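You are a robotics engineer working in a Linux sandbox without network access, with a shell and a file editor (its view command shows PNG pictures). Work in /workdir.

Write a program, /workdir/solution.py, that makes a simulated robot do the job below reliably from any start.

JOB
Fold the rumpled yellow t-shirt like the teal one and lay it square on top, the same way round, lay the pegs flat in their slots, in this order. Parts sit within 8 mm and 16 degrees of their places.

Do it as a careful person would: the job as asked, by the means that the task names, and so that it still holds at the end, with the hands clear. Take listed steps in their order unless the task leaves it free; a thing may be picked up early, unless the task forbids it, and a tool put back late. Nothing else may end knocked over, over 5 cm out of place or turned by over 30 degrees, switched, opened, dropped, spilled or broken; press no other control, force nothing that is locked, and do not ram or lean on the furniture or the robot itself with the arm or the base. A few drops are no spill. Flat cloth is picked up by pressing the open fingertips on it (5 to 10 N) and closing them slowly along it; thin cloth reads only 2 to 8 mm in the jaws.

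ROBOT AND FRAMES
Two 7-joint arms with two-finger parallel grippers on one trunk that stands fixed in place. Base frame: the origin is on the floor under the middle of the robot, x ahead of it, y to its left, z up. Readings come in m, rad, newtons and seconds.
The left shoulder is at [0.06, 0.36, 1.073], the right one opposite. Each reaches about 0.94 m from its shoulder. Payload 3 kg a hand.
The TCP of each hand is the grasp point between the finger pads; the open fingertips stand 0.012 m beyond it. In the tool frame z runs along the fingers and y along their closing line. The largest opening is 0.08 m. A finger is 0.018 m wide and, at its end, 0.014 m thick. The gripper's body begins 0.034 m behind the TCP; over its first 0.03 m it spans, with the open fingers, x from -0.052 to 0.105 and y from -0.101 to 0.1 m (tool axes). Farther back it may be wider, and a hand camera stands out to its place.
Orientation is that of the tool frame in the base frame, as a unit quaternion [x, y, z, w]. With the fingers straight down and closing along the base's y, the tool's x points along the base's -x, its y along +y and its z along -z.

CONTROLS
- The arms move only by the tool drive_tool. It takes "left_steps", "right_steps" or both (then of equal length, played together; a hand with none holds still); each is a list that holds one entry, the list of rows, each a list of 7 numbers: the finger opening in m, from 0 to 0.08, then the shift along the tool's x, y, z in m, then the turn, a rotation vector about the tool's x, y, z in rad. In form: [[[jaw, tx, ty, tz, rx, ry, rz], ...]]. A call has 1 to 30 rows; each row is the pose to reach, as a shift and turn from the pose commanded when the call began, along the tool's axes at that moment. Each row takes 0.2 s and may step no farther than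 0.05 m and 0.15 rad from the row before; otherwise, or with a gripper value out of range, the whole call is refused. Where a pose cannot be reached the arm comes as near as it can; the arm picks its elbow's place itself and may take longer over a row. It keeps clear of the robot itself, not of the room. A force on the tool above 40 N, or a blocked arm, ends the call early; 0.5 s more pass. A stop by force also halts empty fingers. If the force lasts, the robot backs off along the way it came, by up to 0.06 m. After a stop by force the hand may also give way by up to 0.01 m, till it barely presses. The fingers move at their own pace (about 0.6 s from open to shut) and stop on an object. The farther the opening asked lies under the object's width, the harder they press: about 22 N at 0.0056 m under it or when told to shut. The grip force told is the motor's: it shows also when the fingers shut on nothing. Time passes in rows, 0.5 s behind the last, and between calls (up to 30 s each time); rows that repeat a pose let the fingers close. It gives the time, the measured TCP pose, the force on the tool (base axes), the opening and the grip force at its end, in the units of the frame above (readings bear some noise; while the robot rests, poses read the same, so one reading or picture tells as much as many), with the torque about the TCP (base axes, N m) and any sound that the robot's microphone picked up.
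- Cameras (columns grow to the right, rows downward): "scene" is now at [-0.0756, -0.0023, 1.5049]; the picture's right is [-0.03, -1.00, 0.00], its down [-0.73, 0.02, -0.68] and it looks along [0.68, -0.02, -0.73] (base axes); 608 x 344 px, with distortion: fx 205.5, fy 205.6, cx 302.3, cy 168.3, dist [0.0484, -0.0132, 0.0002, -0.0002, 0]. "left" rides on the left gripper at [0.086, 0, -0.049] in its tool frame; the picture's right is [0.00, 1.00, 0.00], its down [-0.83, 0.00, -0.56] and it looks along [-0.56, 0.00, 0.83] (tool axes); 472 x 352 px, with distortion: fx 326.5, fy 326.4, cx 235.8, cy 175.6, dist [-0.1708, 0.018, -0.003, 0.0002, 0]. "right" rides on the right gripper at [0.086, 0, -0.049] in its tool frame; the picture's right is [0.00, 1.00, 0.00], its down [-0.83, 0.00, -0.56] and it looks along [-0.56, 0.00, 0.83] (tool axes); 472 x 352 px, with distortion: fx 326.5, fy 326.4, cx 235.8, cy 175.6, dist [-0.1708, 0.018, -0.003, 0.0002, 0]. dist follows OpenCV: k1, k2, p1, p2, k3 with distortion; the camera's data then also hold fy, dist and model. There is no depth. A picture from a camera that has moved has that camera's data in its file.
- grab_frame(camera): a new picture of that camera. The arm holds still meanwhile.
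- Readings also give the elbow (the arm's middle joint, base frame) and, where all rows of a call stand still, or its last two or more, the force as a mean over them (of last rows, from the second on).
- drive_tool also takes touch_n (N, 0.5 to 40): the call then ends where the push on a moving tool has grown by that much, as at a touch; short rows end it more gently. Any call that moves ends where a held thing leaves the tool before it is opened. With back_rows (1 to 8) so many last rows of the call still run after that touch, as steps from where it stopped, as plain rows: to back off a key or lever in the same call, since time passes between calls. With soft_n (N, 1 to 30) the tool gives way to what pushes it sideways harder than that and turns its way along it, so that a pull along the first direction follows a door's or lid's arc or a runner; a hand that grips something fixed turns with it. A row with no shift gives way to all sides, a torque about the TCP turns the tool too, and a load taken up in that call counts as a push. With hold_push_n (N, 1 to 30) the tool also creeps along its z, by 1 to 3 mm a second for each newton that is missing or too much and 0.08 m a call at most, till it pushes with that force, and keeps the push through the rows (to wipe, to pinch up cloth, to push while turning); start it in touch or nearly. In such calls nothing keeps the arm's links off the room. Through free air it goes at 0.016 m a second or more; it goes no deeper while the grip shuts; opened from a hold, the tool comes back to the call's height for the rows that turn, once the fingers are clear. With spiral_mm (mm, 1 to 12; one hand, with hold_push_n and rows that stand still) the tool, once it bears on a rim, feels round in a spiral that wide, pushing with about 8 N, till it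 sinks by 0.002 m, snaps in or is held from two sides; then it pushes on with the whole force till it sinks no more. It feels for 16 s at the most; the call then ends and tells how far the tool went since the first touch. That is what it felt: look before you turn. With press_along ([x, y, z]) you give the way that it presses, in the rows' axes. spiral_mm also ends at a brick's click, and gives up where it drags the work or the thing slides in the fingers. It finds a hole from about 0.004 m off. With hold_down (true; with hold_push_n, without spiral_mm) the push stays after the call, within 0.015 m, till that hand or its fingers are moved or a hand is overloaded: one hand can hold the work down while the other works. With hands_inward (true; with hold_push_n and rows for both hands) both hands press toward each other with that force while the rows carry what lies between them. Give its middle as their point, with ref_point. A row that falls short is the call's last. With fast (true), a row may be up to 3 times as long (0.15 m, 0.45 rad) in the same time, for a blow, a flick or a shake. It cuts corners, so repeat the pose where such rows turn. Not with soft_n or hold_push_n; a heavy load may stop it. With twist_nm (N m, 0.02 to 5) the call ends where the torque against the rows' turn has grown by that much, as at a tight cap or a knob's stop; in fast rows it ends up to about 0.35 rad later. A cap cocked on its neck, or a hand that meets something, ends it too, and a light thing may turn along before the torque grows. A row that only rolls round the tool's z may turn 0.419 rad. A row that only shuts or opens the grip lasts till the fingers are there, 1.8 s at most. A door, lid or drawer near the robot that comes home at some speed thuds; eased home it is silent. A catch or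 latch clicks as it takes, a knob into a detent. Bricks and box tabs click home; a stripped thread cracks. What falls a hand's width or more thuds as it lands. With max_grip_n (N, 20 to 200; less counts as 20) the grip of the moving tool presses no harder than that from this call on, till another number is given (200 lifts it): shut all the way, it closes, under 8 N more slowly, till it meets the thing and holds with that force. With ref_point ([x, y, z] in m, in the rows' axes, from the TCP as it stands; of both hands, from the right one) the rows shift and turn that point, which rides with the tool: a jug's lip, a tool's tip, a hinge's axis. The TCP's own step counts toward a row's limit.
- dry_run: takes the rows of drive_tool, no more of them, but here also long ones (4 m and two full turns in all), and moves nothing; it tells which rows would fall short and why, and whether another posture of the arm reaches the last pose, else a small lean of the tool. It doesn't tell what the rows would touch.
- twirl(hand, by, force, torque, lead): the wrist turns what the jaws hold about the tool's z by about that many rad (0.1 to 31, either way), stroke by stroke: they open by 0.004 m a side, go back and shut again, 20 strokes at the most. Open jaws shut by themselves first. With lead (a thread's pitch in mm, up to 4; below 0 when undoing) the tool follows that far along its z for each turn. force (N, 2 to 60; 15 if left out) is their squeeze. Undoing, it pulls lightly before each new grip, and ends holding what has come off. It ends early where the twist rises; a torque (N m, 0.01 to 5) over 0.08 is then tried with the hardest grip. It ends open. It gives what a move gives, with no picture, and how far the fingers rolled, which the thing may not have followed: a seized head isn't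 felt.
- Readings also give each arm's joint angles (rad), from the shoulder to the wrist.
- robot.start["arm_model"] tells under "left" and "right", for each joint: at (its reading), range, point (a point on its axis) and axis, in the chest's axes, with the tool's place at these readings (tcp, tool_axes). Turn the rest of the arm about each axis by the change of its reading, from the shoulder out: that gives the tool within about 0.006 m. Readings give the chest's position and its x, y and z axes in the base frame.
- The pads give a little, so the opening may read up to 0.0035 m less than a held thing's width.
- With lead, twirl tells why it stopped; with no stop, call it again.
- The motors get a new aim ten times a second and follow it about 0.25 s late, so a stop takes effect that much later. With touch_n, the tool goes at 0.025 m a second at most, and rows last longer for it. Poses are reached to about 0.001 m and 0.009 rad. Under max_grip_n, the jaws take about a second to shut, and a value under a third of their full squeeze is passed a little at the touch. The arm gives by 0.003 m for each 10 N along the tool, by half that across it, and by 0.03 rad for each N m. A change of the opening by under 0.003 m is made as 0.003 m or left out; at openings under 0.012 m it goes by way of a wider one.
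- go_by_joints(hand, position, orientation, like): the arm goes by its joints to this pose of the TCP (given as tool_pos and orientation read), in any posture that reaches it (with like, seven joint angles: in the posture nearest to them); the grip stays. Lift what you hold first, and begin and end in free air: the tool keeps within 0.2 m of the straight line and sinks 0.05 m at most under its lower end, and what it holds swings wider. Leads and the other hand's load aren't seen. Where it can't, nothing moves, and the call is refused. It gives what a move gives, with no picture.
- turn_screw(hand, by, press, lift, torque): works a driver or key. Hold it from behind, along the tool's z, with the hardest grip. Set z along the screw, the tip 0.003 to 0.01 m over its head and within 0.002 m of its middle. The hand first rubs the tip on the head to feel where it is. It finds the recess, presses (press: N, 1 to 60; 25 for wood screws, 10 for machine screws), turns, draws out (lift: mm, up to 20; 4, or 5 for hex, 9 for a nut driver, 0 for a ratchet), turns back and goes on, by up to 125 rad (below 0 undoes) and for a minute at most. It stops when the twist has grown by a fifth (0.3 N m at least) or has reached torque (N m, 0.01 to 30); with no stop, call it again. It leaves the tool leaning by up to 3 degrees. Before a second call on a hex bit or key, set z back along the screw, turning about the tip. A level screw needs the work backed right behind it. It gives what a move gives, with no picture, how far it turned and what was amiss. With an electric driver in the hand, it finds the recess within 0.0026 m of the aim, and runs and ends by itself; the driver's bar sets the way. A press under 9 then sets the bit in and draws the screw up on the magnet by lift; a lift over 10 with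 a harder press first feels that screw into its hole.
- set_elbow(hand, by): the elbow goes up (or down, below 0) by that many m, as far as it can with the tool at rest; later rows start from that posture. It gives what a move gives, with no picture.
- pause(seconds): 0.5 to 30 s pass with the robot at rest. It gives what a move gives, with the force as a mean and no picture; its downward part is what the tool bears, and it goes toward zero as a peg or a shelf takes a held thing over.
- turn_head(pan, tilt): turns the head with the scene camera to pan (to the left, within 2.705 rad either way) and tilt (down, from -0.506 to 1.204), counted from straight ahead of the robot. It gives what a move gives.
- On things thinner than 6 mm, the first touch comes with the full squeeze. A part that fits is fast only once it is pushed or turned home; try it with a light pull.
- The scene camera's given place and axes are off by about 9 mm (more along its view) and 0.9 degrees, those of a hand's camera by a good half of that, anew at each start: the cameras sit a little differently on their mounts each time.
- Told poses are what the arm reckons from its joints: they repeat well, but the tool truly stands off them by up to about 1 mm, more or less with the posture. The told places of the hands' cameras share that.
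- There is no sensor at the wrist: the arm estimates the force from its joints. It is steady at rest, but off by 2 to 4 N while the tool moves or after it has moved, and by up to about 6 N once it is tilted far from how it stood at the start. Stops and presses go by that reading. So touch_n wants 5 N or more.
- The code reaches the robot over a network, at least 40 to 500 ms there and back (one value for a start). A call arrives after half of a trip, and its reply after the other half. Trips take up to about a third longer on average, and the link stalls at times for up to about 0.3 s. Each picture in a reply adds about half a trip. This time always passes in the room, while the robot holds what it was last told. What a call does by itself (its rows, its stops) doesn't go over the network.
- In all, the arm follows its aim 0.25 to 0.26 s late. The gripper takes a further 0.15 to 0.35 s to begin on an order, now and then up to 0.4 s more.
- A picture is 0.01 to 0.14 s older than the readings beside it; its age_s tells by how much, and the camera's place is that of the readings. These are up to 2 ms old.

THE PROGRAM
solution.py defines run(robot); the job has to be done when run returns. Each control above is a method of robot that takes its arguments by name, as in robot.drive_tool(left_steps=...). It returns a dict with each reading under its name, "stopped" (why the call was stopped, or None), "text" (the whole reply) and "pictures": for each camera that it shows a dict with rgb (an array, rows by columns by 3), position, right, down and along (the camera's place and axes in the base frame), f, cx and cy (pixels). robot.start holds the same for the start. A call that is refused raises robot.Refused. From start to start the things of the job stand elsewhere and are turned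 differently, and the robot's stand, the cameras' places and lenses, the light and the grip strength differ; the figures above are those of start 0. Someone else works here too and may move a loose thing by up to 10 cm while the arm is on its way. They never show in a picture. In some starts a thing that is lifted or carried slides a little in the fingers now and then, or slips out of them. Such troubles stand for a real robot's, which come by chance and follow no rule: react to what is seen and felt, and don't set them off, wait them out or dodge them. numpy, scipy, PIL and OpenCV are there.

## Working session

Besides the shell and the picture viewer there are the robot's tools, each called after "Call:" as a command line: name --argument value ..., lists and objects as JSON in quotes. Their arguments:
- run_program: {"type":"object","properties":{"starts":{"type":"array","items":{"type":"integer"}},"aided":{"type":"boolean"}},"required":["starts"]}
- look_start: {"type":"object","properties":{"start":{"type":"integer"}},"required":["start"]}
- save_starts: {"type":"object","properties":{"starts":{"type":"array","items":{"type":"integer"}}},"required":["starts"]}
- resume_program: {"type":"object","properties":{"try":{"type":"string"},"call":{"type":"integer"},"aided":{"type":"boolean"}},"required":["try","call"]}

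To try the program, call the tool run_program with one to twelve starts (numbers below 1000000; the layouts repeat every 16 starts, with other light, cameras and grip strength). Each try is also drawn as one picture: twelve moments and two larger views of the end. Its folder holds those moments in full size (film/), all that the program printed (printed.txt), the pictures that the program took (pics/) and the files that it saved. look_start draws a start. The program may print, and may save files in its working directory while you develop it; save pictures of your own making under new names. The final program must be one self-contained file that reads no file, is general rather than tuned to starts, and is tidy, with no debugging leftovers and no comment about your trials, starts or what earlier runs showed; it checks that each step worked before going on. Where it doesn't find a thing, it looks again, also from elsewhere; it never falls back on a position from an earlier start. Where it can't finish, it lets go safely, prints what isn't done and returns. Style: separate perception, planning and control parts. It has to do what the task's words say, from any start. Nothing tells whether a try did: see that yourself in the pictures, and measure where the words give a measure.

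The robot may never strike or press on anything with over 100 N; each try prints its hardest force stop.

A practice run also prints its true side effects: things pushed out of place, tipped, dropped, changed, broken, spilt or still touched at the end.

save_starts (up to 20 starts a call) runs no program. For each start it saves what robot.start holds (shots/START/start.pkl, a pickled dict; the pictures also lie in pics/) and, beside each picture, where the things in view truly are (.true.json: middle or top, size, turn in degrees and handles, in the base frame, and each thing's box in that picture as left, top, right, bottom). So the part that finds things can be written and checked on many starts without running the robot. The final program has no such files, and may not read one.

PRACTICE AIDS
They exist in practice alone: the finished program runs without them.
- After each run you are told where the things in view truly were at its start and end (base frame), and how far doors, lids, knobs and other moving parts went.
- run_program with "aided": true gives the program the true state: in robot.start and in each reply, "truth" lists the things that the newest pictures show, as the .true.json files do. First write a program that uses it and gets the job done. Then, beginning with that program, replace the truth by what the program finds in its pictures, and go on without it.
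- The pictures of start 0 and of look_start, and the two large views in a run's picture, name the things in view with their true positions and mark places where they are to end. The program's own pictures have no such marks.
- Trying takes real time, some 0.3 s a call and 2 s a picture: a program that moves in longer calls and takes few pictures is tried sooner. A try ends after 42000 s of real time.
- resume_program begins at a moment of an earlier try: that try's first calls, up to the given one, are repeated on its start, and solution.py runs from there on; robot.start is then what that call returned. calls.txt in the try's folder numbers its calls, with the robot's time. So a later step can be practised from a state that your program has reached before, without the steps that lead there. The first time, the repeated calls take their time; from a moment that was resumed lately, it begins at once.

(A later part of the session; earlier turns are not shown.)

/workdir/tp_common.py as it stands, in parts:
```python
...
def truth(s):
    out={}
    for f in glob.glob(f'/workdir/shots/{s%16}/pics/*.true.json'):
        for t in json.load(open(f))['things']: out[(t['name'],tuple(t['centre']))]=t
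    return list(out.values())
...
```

```bash
cd /workdir; cat kin.py; cat lg.sh; cat mont.py; cat tp_common.py; cat tp_peg.py
```

```text
import numpy as np, pickle
from scipy.spatial.transform import Rotation as Rot
DOWN = np.diag([-1.0, 1.0, -1.0])
def tool_rot(yaw=0.0, lean=0.0, lean_dir=0.0):
    a = np.radians(lean_dir)
    axis = np.array([np.sin(a), -np.cos(a), 0.0])
    return Rot.from_rotvec(axis*np.radians(lean)).as_matrix() @ Rot.from_euler('z', yaw, degrees=True).as_matrix() @ DOWN
def rod(a,t):
    K=np.array([[0,-a[2],a[1]],[a[2],0,-a[0]],[-a[1],a[0],0]])
    return np.eye(3)+np.sin(t)*K+(1-np.cos(t))*K@K
class Kin:
    def __init__(s,m,chest):
        s.at=np.array(m['at']);s.rng=np.array(m['range']);s.pt=np.array(m['point'])+chest
        s.ax=np.array(m['axis']);s.ax/=np.linalg.norm(s.ax,axis=1)[:,None]
        s.tcp=np.array(m['tcp'])+chest;s.R=Rot.from_matrix(np.array(m['tool_axes']).T).as_matrix()
    def fk(s,q):
        R=np.eye(3);t=np.zeros(3);P=[];A=[]
        for i in range(7):
            P.append(R@s.pt[i]+t);A.append(R@s.ax[i])
            r=rod(s.ax[i],q[i]-s.at[i])
            t=t+R@(s.pt[i]-r@s.pt[i]);R=R@r
        return R@s.tcp+t,R@s.R,np.array(P),np.array(A)
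    def ik(s,p,R,q0=None,it=80):
        q=np.array(s.at if q0 is None else q0,float)
        for _ in range(it):
            x,Rx,P,A=s.fk(q)
            e=np.r_[p-x,0.3*Rot.from_matrix(R@Rx.T).as_rotvec()]
            if np.linalg.norm(e)<2e-4:break
            J=np.r_[np.cross(A,x-P).T,0.3*A.T]
            free=np.ones(7)
            for _ in range(2):
                Jf=J*free
                dq=Jf.T@np.linalg.solve(Jf@Jf.T+1e-4*np.eye(6),e)
                free[((q<=s.rng[:,0]+.051)&(dq<0))|((q>=s.rng[:,1]-.051)&(dq>0))]=0
            dq*=min(1,0.3/np.abs(dq).max())
            q=np.clip(q+dq,s.rng[:,0]+.05,s.rng[:,1]-.05)
        return q,np.linalg.norm(e)
def load():
    d=pickle.load(open('/workdir/shots/0/start.pkl','rb'))
    return {h:Kin(d['arm_model'][h],np.array(d['chest position'])) for h in('left','right')}
if __name__=='__main__':
    K=load()
    for lean in [0,15,30,45]:
        print('lean',lean)
        for y in [0.36,0.2,0.1,0,-0.1,-0.2,-0.36,-0.5]:
            k=K['right'];q=k.ik(np.array([.55,y,.9]),tool_rot())[0];best=0
            for x in np.arange(.4,1.0,.01):
                ld=np.degrees(np.arctan2(y+.36,x-.06))
                q,e=k.ik(np.array([x,y,.752]),tool_rot(0,lean,ld),q)
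                if e<1e-3:best=x
            print(y,round(best,2),end=' | ')
        print()
#!/bin/bash
sed 's/F\[[^]]*\]//g; s/.press_along[^}]*//; s/; the commanded pose is now the measured one//; s/(the readings are from after the stop)//; s/err //g; s/  */ /g; s/ rows [0-9]*s//' "$@"
import pickle,json,numpy as np,cv2
def sheet(ims,cols):
    h=max(i.shape[0] for i in ims);w=max(i.shape[1] for i in ims)
    rows=(len(ims)+cols-1)//cols
    S=np.zeros((rows*h,cols*w,3),np.uint8)
    for k,i in enumerate(ims):
        S[k//cols*h:k//cols*h+i.shape[0],k%cols*w:k%cols*w+i.shape[1]]=i
    return S
if __name__=='__main__':
    for cam in ['scene','right','left']:
        ims=[]
        for s in range(16):
            d=pickle.load(open(f'shots/{s}/start.pkl','rb'))
            im=d['pictures'][cam]['rgb'][:,:,::-1].copy()
            cv2.putText(im,str(s),(5,25),0,0.8,(0,0,255),2)
            ims.append(im)
        cv2.imwrite(f'v/{cam}.png',sheet(ims,4 if cam!='scene' else 3))
    for s in range(16):
        T={}
        for cam in ['scene','right','left']:
            for t in json.load(open(f'shots/{s}/pics/000_{cam}.true.json'))['things']:
                t.pop('box');T[(t['name'],tuple(t['centre']))]=t
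        print('--',s)
        for t in T.values():
            if 'peg'==t['name'][-3:]: print('  ',t['name'],t['centre'],t['yaw'],t['size'],end=';')
            else: print(t)
        print()
import sys,glob,json,re,time,cv2,numpy as np
sys.path.insert(0,'/workdir')
from job import *
from mont import sheet
def pic(f):
    f=f.replace('.png','');p=json.load(open(f+'.json'));p['rgb']=cv2.imread(f+'.png')[:,:,::-1].copy();return p
def pics(run,s,cam): return [f for f in sorted(glob.glob(f'/workdir/runs/{run:03d}_start{s}/pics/*_{cam}.png')) if '/000_' not in f]
def truth(s):
    out={}
    for f in glob.glob(f'/workdir/shots/{s%16}/pics/*.true.json'):
        for t in json.load(open(f))['things']: out[(t['name'],tuple(t['centre']))]=t
    return list(out.values())
def show(chart,marks=(),lines=(),scale=1):
    im=np.clip(chart.rgb,0,255).astype(np.uint8)[:,:,::-1].copy()
    im=cv2.resize(im,None,fx=scale,fy=scale,interpolation=cv2.INTER_CUBIC)
    px=lambda p:tuple(int(round(v)) for v in ((np.array(p)-chart.corner)/chart.grain+.5)[::-1]*scale-.5)
    for l in lines:
        for p in l: cv2.circle(im,px(p),0,(255,0,0))
    for m in marks: cv2.drawMarker(im,px(m),(0,0,255),0,9)
    return im[::-1,::-1].copy()
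np.set_printoptions(precision=4,suppress=True,linewidth=200)
from tp_common import *
for s in (0,2,3):
    fs=pics(9,s,'left');T=truth(s);mat=[t for t in T if t['name'].startswith('cork')][0];ho=[t for t in T if t['name'].startswith('peg h')][0]
    P=sorted({tuple(t['centre'][:2]):t for t in T if t['name']=='red peg'}.values(),key=lambda t:-t['centre'][1])
    m=find_mount([pic(fs[i]) for i in [0,1,2,3,6,10]],mat['centre'][:2]);V=[View(pic(f),m) for f in fs]
    def err(p): 
        t=min(P,key=lambda t:distance(p.spot.xy,t['centre'][:2]));return np.round(np.r_[(p.spot.xy-t['centre'][:2])*1000,wrap(p.spot.yaw-t['yaw'],180),p.floor*1000-746],1)
    print(s,'survey',*[err(p) for p in find_pegs(V[0],(0.76,0.28),0.3)])
    H=find_holder(V[5])
    for k in range(5):
        v=V[6+4*k];pg=min(find_pegs(v,P[k]['centre'][:2],0.06),key=lambda p:distance(p.spot.xy,P[k]['centre'][:2]))
        slot=Spot(np.array(ho['centre'][:2])+unit(ho['yaw'])*0.034*(k-2),ho['yaw']+90);v=V[8+4*k]
        h=find_holder(v,H);hp=find_held_peg(v,slot,0.7615+0.004)
        print('   ',err(pg),'holder',None if h is None else np.round(np.r_[(h.xy-H.xy)*1000,h.yaw-H.yaw],1),'held',np.round(slot.local(hp)*1000,1))
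    print('   spring',[round(spring_height([V[-2],V[-1]],H.at(0,o)),4) for o in slot_offsets()],len(find_pegs(V[-1],(0.76,0.28),0.3)),find_holder(V[-1]).xy-H.xy)
```

View /workdir/start0/pics/000_scene.png

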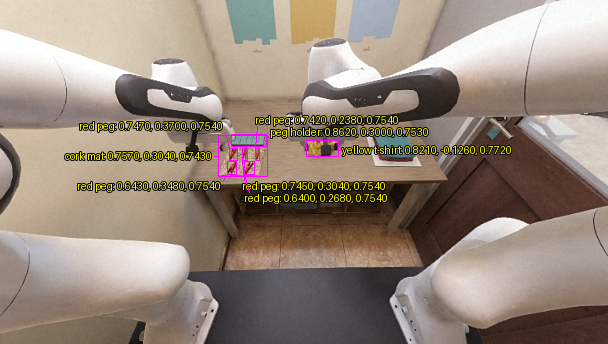

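```bash
cd /workdir && python3 - <<'E'
from tp_common import *
for s in range(16):
    T=truth(s)
    b=[t for t in T if t['name'].startswith('white')]; te=[t for t in T if t['name'].startswith('folded')]; h=[t for t in T if t['name'].startswith('peg h')]
    print(s,[(t['centre'][:2],round(t['yaw']+90)) for t in b[:1]+te[:1]],[(t['centre'][:2],round(t['yaw']+90)) for t in h[:1]], [(t['centre'][:2],t['yaw']) for t in T if t['name']=='red peg' ][:0])
E
ls runs/018_start1; ./lg.sh runs/018_start1/log.txt | cut -c1-260 | tail -42
```

```text
0 [] [([0.862, 0.3], -2)] []
1 [] [([0.864, 0.285], 0)] []
2 [] [([0.863, 0.295], 0)] []
3 [] [([0.863, 0.295], 0)] []
4 [] [([0.863, 0.295], 0)] []
5 [] [([0.863, 0.29], 0)] []
6 [] [([0.861, 0.264], -2)] []
7 [] [([0.863, 0.295], 0)] []
8 [] [([0.863, 0.295], 0)] []
9 [] [([0.857, 0.293], -6)] []
10 [] [([0.861, 0.27], -5)] []
11 [] [([0.863, 0.304], -6)] []
12 [] [([0.863, 0.295], 0)] []
13 [] [([0.863, 0.295], 0)] []
14 [] [([0.863, 0.295], 0)] []
15 [] [([0.863, 0.295], 0)] []
calls.txt
film
film.png
log.txt
pics
printed.txt
solution.py
[32.4] 16 | l [0.776 0.075 0.756] 3mm 0deg o0.0399 e0.23,1.12 | r [ 0.789 -0.203 0.757] 1mm 0deg o0.0403 e-0.31,1.16
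[43.4] 3 {'hold_push_n': 7} | l [0.777 0.075 0.755] 1mm 0deg o0.0046 e0.23,1.12 | r [ 0.79 -0.203 0.756] 2mm 0deg o0.0042 e-0.31,1.15
[49.1] 23 | l [ 0.82 -0.07 1.034] 6mm 0deg o0.0042 e0.23,1.20 | r [ 0.544 -0.071 1.037] 3mm 0deg o0.0038 e-0.31,1.39
[52.8] 14 | l [0.823 0.149 0.776] 2mm 0deg o0.0042 e0.34,1.14 | r [0.546 0.151 0.775] 1mm 0deg o0.0038 e-0.14,1.17
[54.2] 1 | l [0.823 0.15 0.776] 1mm 0deg o0.0301 e0.34,1.14 | r [0.546 0.15 0.775] 1mm 0deg o0.0301 e-0.14,1.17
[55.5] 2 | l [0.822 0.165 0.856] 1mm 0deg o0.0301 e0.36,1.19 | r [0.545 0.165 0.855] 1mm 0deg o0.0301 e-0.14,1.20
[60.5] 17 | r [ 0.618 -0.449 0.999] 2mm 0deg o0.0794 e-0.39,1.37
[63.0] 8 | l [0.6 0.051 1.079] 1mm 0deg o0.0801 e0.32,1.33
{'name': 'yellow t-shirt', 'centre': [0.693, 0.057, 0.742], 'corners': [[0.539, -0.036, 0.743], [0.886, 0.003, 0.747], [0.848, 0.157, 0.763], [0.525, 0.15, 0.75]], 'top_z': 0.772, 'own_corners': [[0.86, -0.011, 0.742], [0.551, -0.021, 0.742], [0.531, 0.024, 0.
fold -0.11646782729951492 0.15355561829474867 len 0.22255515848825558
[64.7] 2 | l [0.56 0.1 1.081] 1mm 0deg o0.0801 e0.33,1.37
off 0.00873067727552966
[68.8] 12 | r [ 0.787 -0.593 0.755] 1mm 0deg o0.0794 e-0.46,1.11
[73.4] 19 | r [ 0.707 -0.336 0.755] 0mm 0deg o0.0794 e-0.35,1.24
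[75.3] 5 | r [ 0.71 -0.367 0.904] 1mm 1deg o0.0794 e-0.36,1.31
[78.7] 12 | r [ 0.599 -0.48 1.001] 1mm 0deg o0.0794 e-0.38,1.38 | l [ 0.596 -0.125 1.099] 16mm 0deg o0.0801 e0.17,1.18
 SHORT ['left hand out of reach, approached as far as the arm can: row 12 (row 12: the arm is stretched; short by 0.016 m and 0.0 rad)', "left joints allow a turn about the tool's z of: [4.538, -1.222]", "right joints allow a turn about the tool's z of: [2.269
[('folded tea', [0.705, -0.213], -84.0), ('folded red', [0.705, -0.205], -86.0), ('white laun', [0.702, -0.21], -85.0)]
[82.0] 8 | l [0.701 0.16 0.951] 1mm 0deg o0.0801 e0.34,1.31
[86.6] 19 | l [0.782 0.136 0.762] 1mm 0deg o0.07 e0.34,1.14 | r [ 0.781 -0.032 0.764] 3mm 0deg o0.0696 e-0.26,1.10
[94.2] 3 {'hold_push_n': 7} | l [0.783 0.135 0.757] 5mm 0deg o0.008 e0.34,1.13 | r [ 0.783 -0.031 0.756] 8mm 0deg o0.0059 e-0.25,1.09
op 0.07 dh 0 back -0.1325
[99.1] 20 | l [ 0.597 -0.038 1.155] 5mm 0deg o0.008 e0.34,1.37 | r [ 0.754 -0.092 1.156] 5mm 0deg o0.0038 e-0.31,1.27
[103.3] 14 | l [ 0.614 -0.316 0.97 ] 2mm 0deg o0.0077 e0.14,1.20 | r [ 0.783 -0.298 0.97 ] 1mm 0deg o0.0038 e-0.41,1.26
[106.4] 11 | l [ 0.599 -0.151 0.823] 1mm 0deg o0.0077 e0.23,1.21 | r [ 0.767 -0.133 0.823] 1mm 0deg o0.0038 e-0.34,1.18
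[108.3] 1 | l [ 0.599 -0.151 0.823] 0mm 0deg o0.0248 e0.23,1.21 | r [ 0.767 -0.133 0.822] 1mm 0deg o0.0248 e-0.34,1.18
[109.6] 2 | l [ 0.583 -0.114 0.868] 0mm 0deg o0.0248 e0.27,1.26 | r [ 0.766 -0.123 0.882] 0mm 0deg o0.0248 e-0.33,1.21
[111.9] 7 | l [0.5 0.12 1. ] 1mm 0deg o0.0801 e0.33,1.39
[117.5] 20 | r [ 0.6 -0.479 0.998] 2mm 0deg o0.0801 e-0.39,1.38
[120.4] 7 | l [ 0.592 -0.139 1.092] 24mm 1deg o0.0801 e0.16,1.17
 SHORT ['left hand out of reach, approached as far as the arm can: row 7 (row 7: the arm is stretched; short by 0.024 m and 0.017 rad)', "left joints allow a turn about the tool's z of: [4.538, -1.222]"]
rect [ 0.677 -0.216] [0.22 0.203] 1.0 out [0.006 0.003] [0.009 0.001]
teal [ 0.705 -0.213] 6.0 {'name': 'yellow t-shirt', 'centre': [0.67, -0.206, 0.798], 'corners': [[0.57, -0.312, 0.785], [0.792, -0.29, 0.796], [0.784, -0.104, 0.804], [0.573, -0.117, 0.807]], 'top_z': 0.821, 'own_corners': [[0.746, -0.174, 0.789], [0.719, -0.2
[123.6] 5 | l [ 0.5 -0.121 0.921] 1mm 0deg o0.0801 e0.22,1.33
[126.7] 9 | l [0.45 0.24 1.06] 0mm 0deg o0.0801 e0.39,1.39
off -0.007859222699842254
[131.3] 15 | r [ 0.683 -0.071 0.756] 2mm 0deg o0.0801 e-0.24,1.17
[135.9] 19 | r [ 0.705 -0.338 0.757] 1mm 0deg o0.0801 e-0.36,1.24
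[137.7] 5 | r [ 0.697 -0.308 0.905] 1mm 0deg o0.0801 e-0.35,1.32
[141.6] 15 | r [ 0.62 -0.449 1.081] 1mm 0deg o0.0801 e-0.38,1.36
[('folded tea', [0.755, -0.448], -70.0), ('folded red', [0.752, -0.443], -73.0), ('white laun', [0.751, -0.446], -71.0)]
01:32:10
```

```bash
cd /workdir && for s in 0 1 2 3 4 5 6 7 8 9 10 11; do head -4 runs/018_start$s/log.txt | grep -o "'centre': \[[^]]*\].*'yaw': [-0-9.]*" | sed "s/'size.*'yaw'/ yaw/" ; done; grep -h "^teal" runs/018_start1/log.txt; grep -h "^teal" runs/018_start7/log.txt; ls runs | sed 's/_start.*//' | uniq -c | tr '\n' ' '; grep -h "white" runs/00[1-6]_start1[2-5]/*.txt | cut -c1-300 | head
```

```text
'centre': [0.779, -0.497, 0.743],  yaw: -93.0
'centre': [0.753, -0.458, 0.743],  yaw: -72.0
'centre': [0.728, -0.506, 0.743],  yaw: -90.0
'centre': [0.726, -0.423, 0.743],  yaw: -89.0
'centre': [0.757, -0.506, 0.743],  yaw: -90.0
'centre': [0.777, -0.442, 0.743],  yaw: -88.0
'centre': [0.727, -0.47, 0.743],  yaw: -83.0
'centre': [0.766, -0.45, 0.743],  yaw: -82.0
'centre': [0.761, -0.496, 0.743],  yaw: -102.0
'centre': [0.771, -0.485, 0.743],  yaw: -108.0
'centre': [0.764, -0.498, 0.743],  yaw: -90.0
'centre': [0.757, -0.465, 0.743],  yaw: -77.0
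teal [ 0.705 -0.213] 6.0 {'name': 'yellow t-shirt', 'centre': [0.67, -0.206, 0.798], 'corners': [[0.57, -0.312, 0.785], [0.792, -0.29, 0.796], [0.784, -0.104, 0.804], [0.573, -0.117, 0.807]], 'top_z': 0.821, 'own_corners': [[0.746, -0.174, 0.789], [0.719, -0.223, 0.793], [0.668, -0.178, 0.788], [0.698, -0.205, 0.794]], 'lies_open': 0.32, 'neck': [0.797, -0.2, 0.789]}
teal [ 0.74 -0.21] 6.0 {'name': 'yellow t-shirt', 'centre': [0.717, -0.201, 0.803], 'corners': [[0.623, -0.294, 0.818], [0.843, -0.283, 0.795], [0.828, -0.118, 0.818], [0.615, -0.136, 0.822]], 'top_z': 0.835, 'own_corners': [[0.786, -0.171, 0.791], [0.779, -0.207, 0.8], [0.735, -0.155, 0.789], [0.759, -0.209, 0.797]], 'lies_open': 0.29, 'neck': [0.842, -0.194, 0.789]}
      1 002       1 003       1 004       1 005       4 006      12 007      12 008       6 009       1 010      12 011       4 012       4 013      12 014      12 015       4 016       3 017      12 018 grep: runs/00[1-6]_start1[2-5]/*.txt: No such file or directory
```

View /workdir/runs/018_start1/film.png

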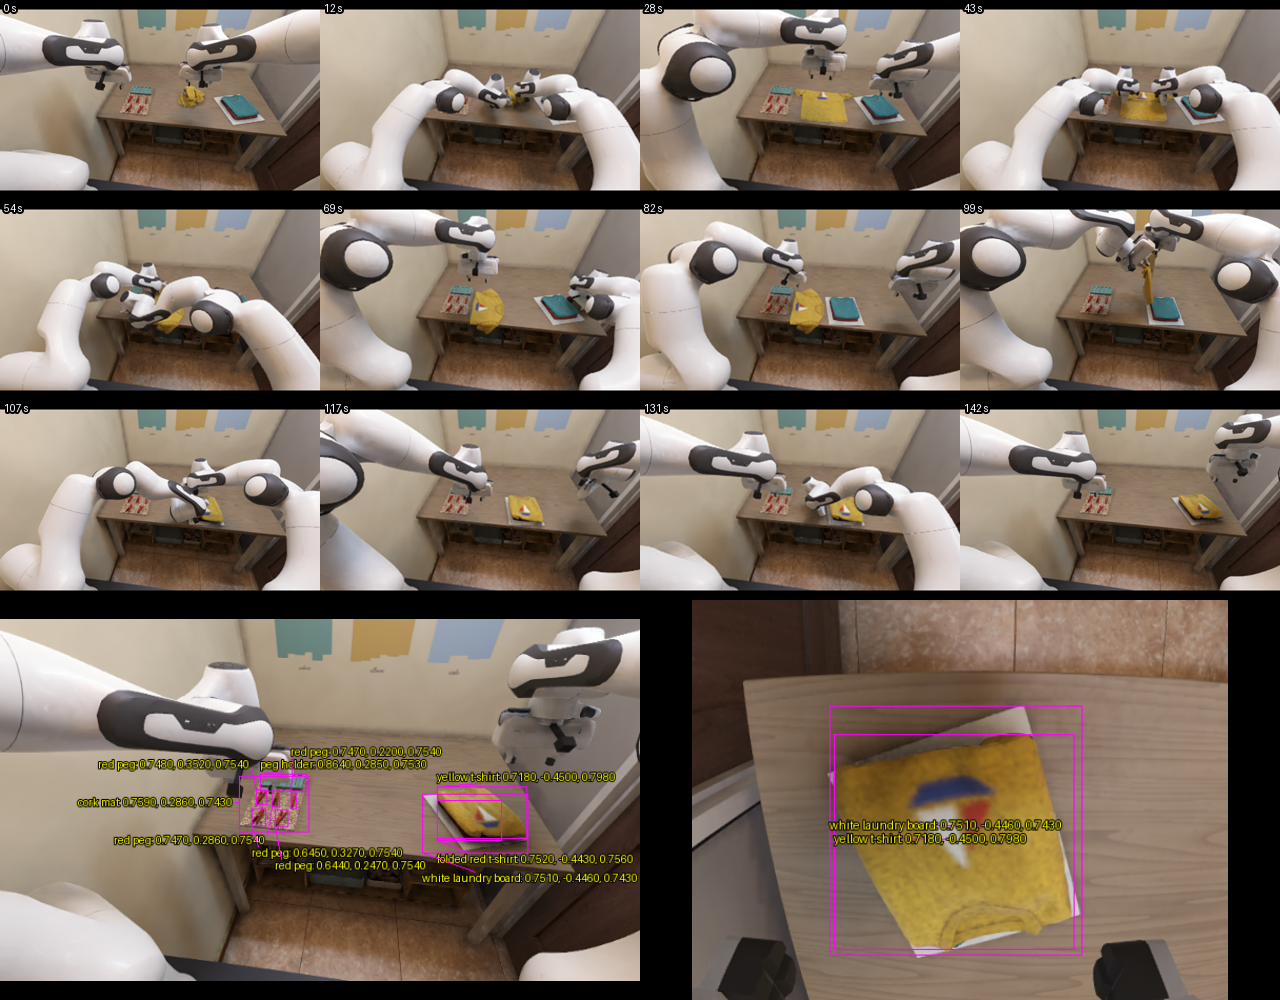

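```bash
cd /workdir && cat runs/009_start0/solution.py | head -60; for s in 0 1 2 3 4 5 6 7 8 9 10 11; do ./lg.sh runs/018_start$s/log.txt | grep -A1 hold_push | grep -o " o0.[0-9]*" | tr -d '\n'; echo; done; ./lg.sh runs/009_start0/log.txt | sed -n 8,22p | cut -c1-170
```

```text
import sys; sys.path.insert(0,'/workdir')
from dev import *
def run(robot):
    log_to_file()
    b = Bot(robot); s=start_no(); print(time.strftime('%X'))
    mat=thing(robot.start,'cork')['centre']
    m=np.array([mat[0]-0.01,mat[1],0.746])
    b.move(right=([0.50,-0.30,1.10],grot(0,0)))
    for yaw,lean,d in [(0,-15,0.36),(55,-12,0.33),(0,12,0.33),(-55,-12,0.33)]:
        b.move(left=view(m,yaw,lean,d));b.grab('left')
    b.move(left=([0.36,0.36,1.15],grot(0,0)))
    for yaw,lean,d in [(45,15,0.42),(90,10,0.40),(15,10,0.40)]:
        b.move(right=view(m+[0,-0.04,0],yaw,lean,d));b.grab('right')
    b.move(right=([0.50,-0.30,1.10],grot(0,0)))
    b.move(left=view(m,0,-15,0.36));rep=robot.grab_frame(camera='left')
    pegs=things(rep,'red peg');ho=thing(rep,'peg holder');print(pegs,ho)
    a=np.radians(ho['yaw']);u=np.array([np.cos(a),np.sin(a)]);hy=ho['yaw']+90
    lean=10;up=np.array([0,0,0.05]);gz=[0.007,0.009,0.005][s%3]
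    b.move(left=view([*ho['centre'][:2],0.761],hy,0,0.2));b.grab('left')
    for k,pg in enumerate(sorted(pegs,key=lambda t:-t['centre'][1])):
        yaw=(pg['yaw']+90)%180-90;R=grot(yaw,lean)
        b.jaw['left']=0.04
        p,_=tip_pose(pg['centre'][:2],R,0.746+gz)
        b.move(left=(p+up,R));b.grab('left')
        b.move(left=[(p+up*.2,R),(p,R)],hold=1)
        b.grip(left=0.0,**({'max_grip_n':20} if s%2 else {}))
        b.move(left=(p+up*.8,R));rep=robot.grab_frame(camera='left');print(things(rep,'red peg'))
        R=grot(hy,lean);xy=np.array(ho['centre'][:2])+u*0.034*(k-2)
        p,_=tip_pose(xy,R,0.7615)
        b.move(left=[(p+up*.6,R),(p+[0,0,gz+0.004],R)],hold=1);b.grab('left')
        b.move(left=(p,R),touch_n=6)
        b.grip(left=b.last['left_opening']+0.007)
        b.move(left=(p+up,R));rep=robot.grab_frame(camera='left');print(things(rep,'red peg'))
    b.jaw['left']=0.08
    b.move(left=view([*ho['centre'][:2],0.761],hy,0,0.2));b.grab('left')
    b.move(left=view(m,0,-15,0.36));rep=robot.grab_frame(camera='left');print(things(rep,'red peg'),thing(rep,'peg holder'))
    b.move(left=([0.55,0.1,1.0],grot(0,25)),right=([0.75,-0.25,1.0],grot(0,0)))
    b.move(right=([0.75,-0.06,0.93],grot(0,0)))
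    for x in (0.55,0.59,0.61,0.625):
        b.move(left=([x,-0.06,0.93],grot(0,25)),touch_n=8)
    b.grab('scene')
    b.move(left=([0.50,0.15,1.0],grot(0,25)))
    print(time.strftime('%X'))
 o0.0029 o0.0026 o0.0026 o0.0026 o0.0041 o0.0022 o0.0038 o0.0022 o0.0065 o0.0067
 o0.0024 o0.0021 o0.0024 o0.0021 o0.0046 o0.0042 o0.0042 o0.0038 o0.008 o0.0059
 o0.0027 o0.0024 o0.0027 o0.0024 o0.0041 o0.003 o0.0038 o0.0027 o0.0084 o0.0073
 o0.0028 o0.0028 o0.0028 o0.0028 o0.0043 o0.0031 o0.0037 o0.0028 o0.0065 o0.0087
 o0.0025 o0.0027 o0.0025 o0.0025 o0.0038 o0.0025 o0.0034 o0.0023 o0.0038 o0.0031
 o0.0028 o0.0028 o0.0028 o0.0028 o0.0047 o0.0047 o0.0043 o0.0043 o0.0071 o0.0062
 o0.0026 o0.0029 o0.0026 o0.0029 o0.0036 o0.0043 o0.0034 o0.0041 o0.0048 o0.007
 o0.0026 o0.0023 o0.0026 o0.0023 o0.0046 o0.0035 o0.0041 o0.0032 o0.0075 o0.0043
 o0.0026 o0.0026 o0.0026 o0.0026 o0.0042 o0.0026 o0.0038 o0.0026 o0.0029 o0.0048
 o0.0024 o0.0028 o0.0024 o0.0028 o0.0042 o0.0028 o0.0035 o0.0024 o0.008 o0.0084
 o0.0027 o0.0027 o0.0027 o0.0023 o0.0046 o0.0023 o0.0042 o0.0023 o0.0072 o0.0034
 o0.0026 o0.0029 o0.0026 o0.0026 o0.0042 o0.0026 o0.0038 o0.0026 o0.0048 o0.0038
 truth {'centre': [0.821, -0.126, 0.772], 'corners': [[0.868, -0.244, 0.748], [0.92, -0.17, 0.742], [0.75, -0.026, 0.743], [0.72, -0.075, 0.744]], 'top_z': 0.851, 'own_co
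[13.6] 8 | l [0.718 0.344 0.986] 1mm 0deg o0.0799
 truth {'centre': [0.821, -0.126, 0.772], 'corners': [[0.868, -0.244, 0.748], [0.92, -0.17, 0.742], [0.75, -0.026, 0.743], [0.72, -0.075, 0.744]], 'top_z': 0.851, 'own_co
[17.4] 9 | l [0.36 0.36 1.149] 1mm 0deg o0.0799
[20.9] 10 | r [0.591 0.106 0.998] 2mm 0deg o0.0799
 truth {'centre': [0.821, -0.126, 0.772], 'corners': [[0.868, -0.244, 0.748], [0.92, -0.17, 0.742], [0.75, -0.026, 0.743], [0.72, -0.075, 0.744]], 'top_z': 0.851, 'own_co
[24.7] 7 | r [0.747 0.08 1.001] 1mm 0deg o0.0799
 truth {'centre': [0.821, -0.126, 0.772], 'corners': [[0.868, -0.244, 0.748], [0.92, -0.17, 0.742], [0.75, -0.026, 0.743], [0.72, -0.075, 0.744]], 'top_z': 0.851, 'own_co
[28.3] 11 | r [0.569 0.216 0.999] 2mm 0deg o0.0799
 truth {'centre': [0.821, -0.126, 0.772], 'corners': [[0.868, -0.244, 0.748], [0.92, -0.17, 0.742], [0.75, -0.026, 0.743], [0.72, -0.075, 0.744]], 'top_z': 0.851, 'own_co
[31.9] 12 | r [ 0.502 -0.3 1.1 ] 2mm 0deg o0.0799
[35.3] 9 | l [0.698 0.306 1.018] 3mm 0deg o0.0799
[{'name': 'red peg', 'centre': [0.747, 0.37, 0.754], 'size': [0.074, 0.021, 0.016], 'yaw': -8.0, 'tilt': 0, 'foot_top_z': [0.746, 0.762]}, {'name': 'red peg', 'centre': [
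[37.6] 5 | l [0.836 0.301 0.88 ] 2mm 0deg o0.0799
 truth {'centre': [0.821, -0.126, 0.772], 'corners': [[0.868, -0.244, 0.748], [0.92, -0.17, 0.742], [0.75, -0.026, 0.743], [0.72, -0.075, 0.744]], 'top_z': 0.851, 'own_co
```

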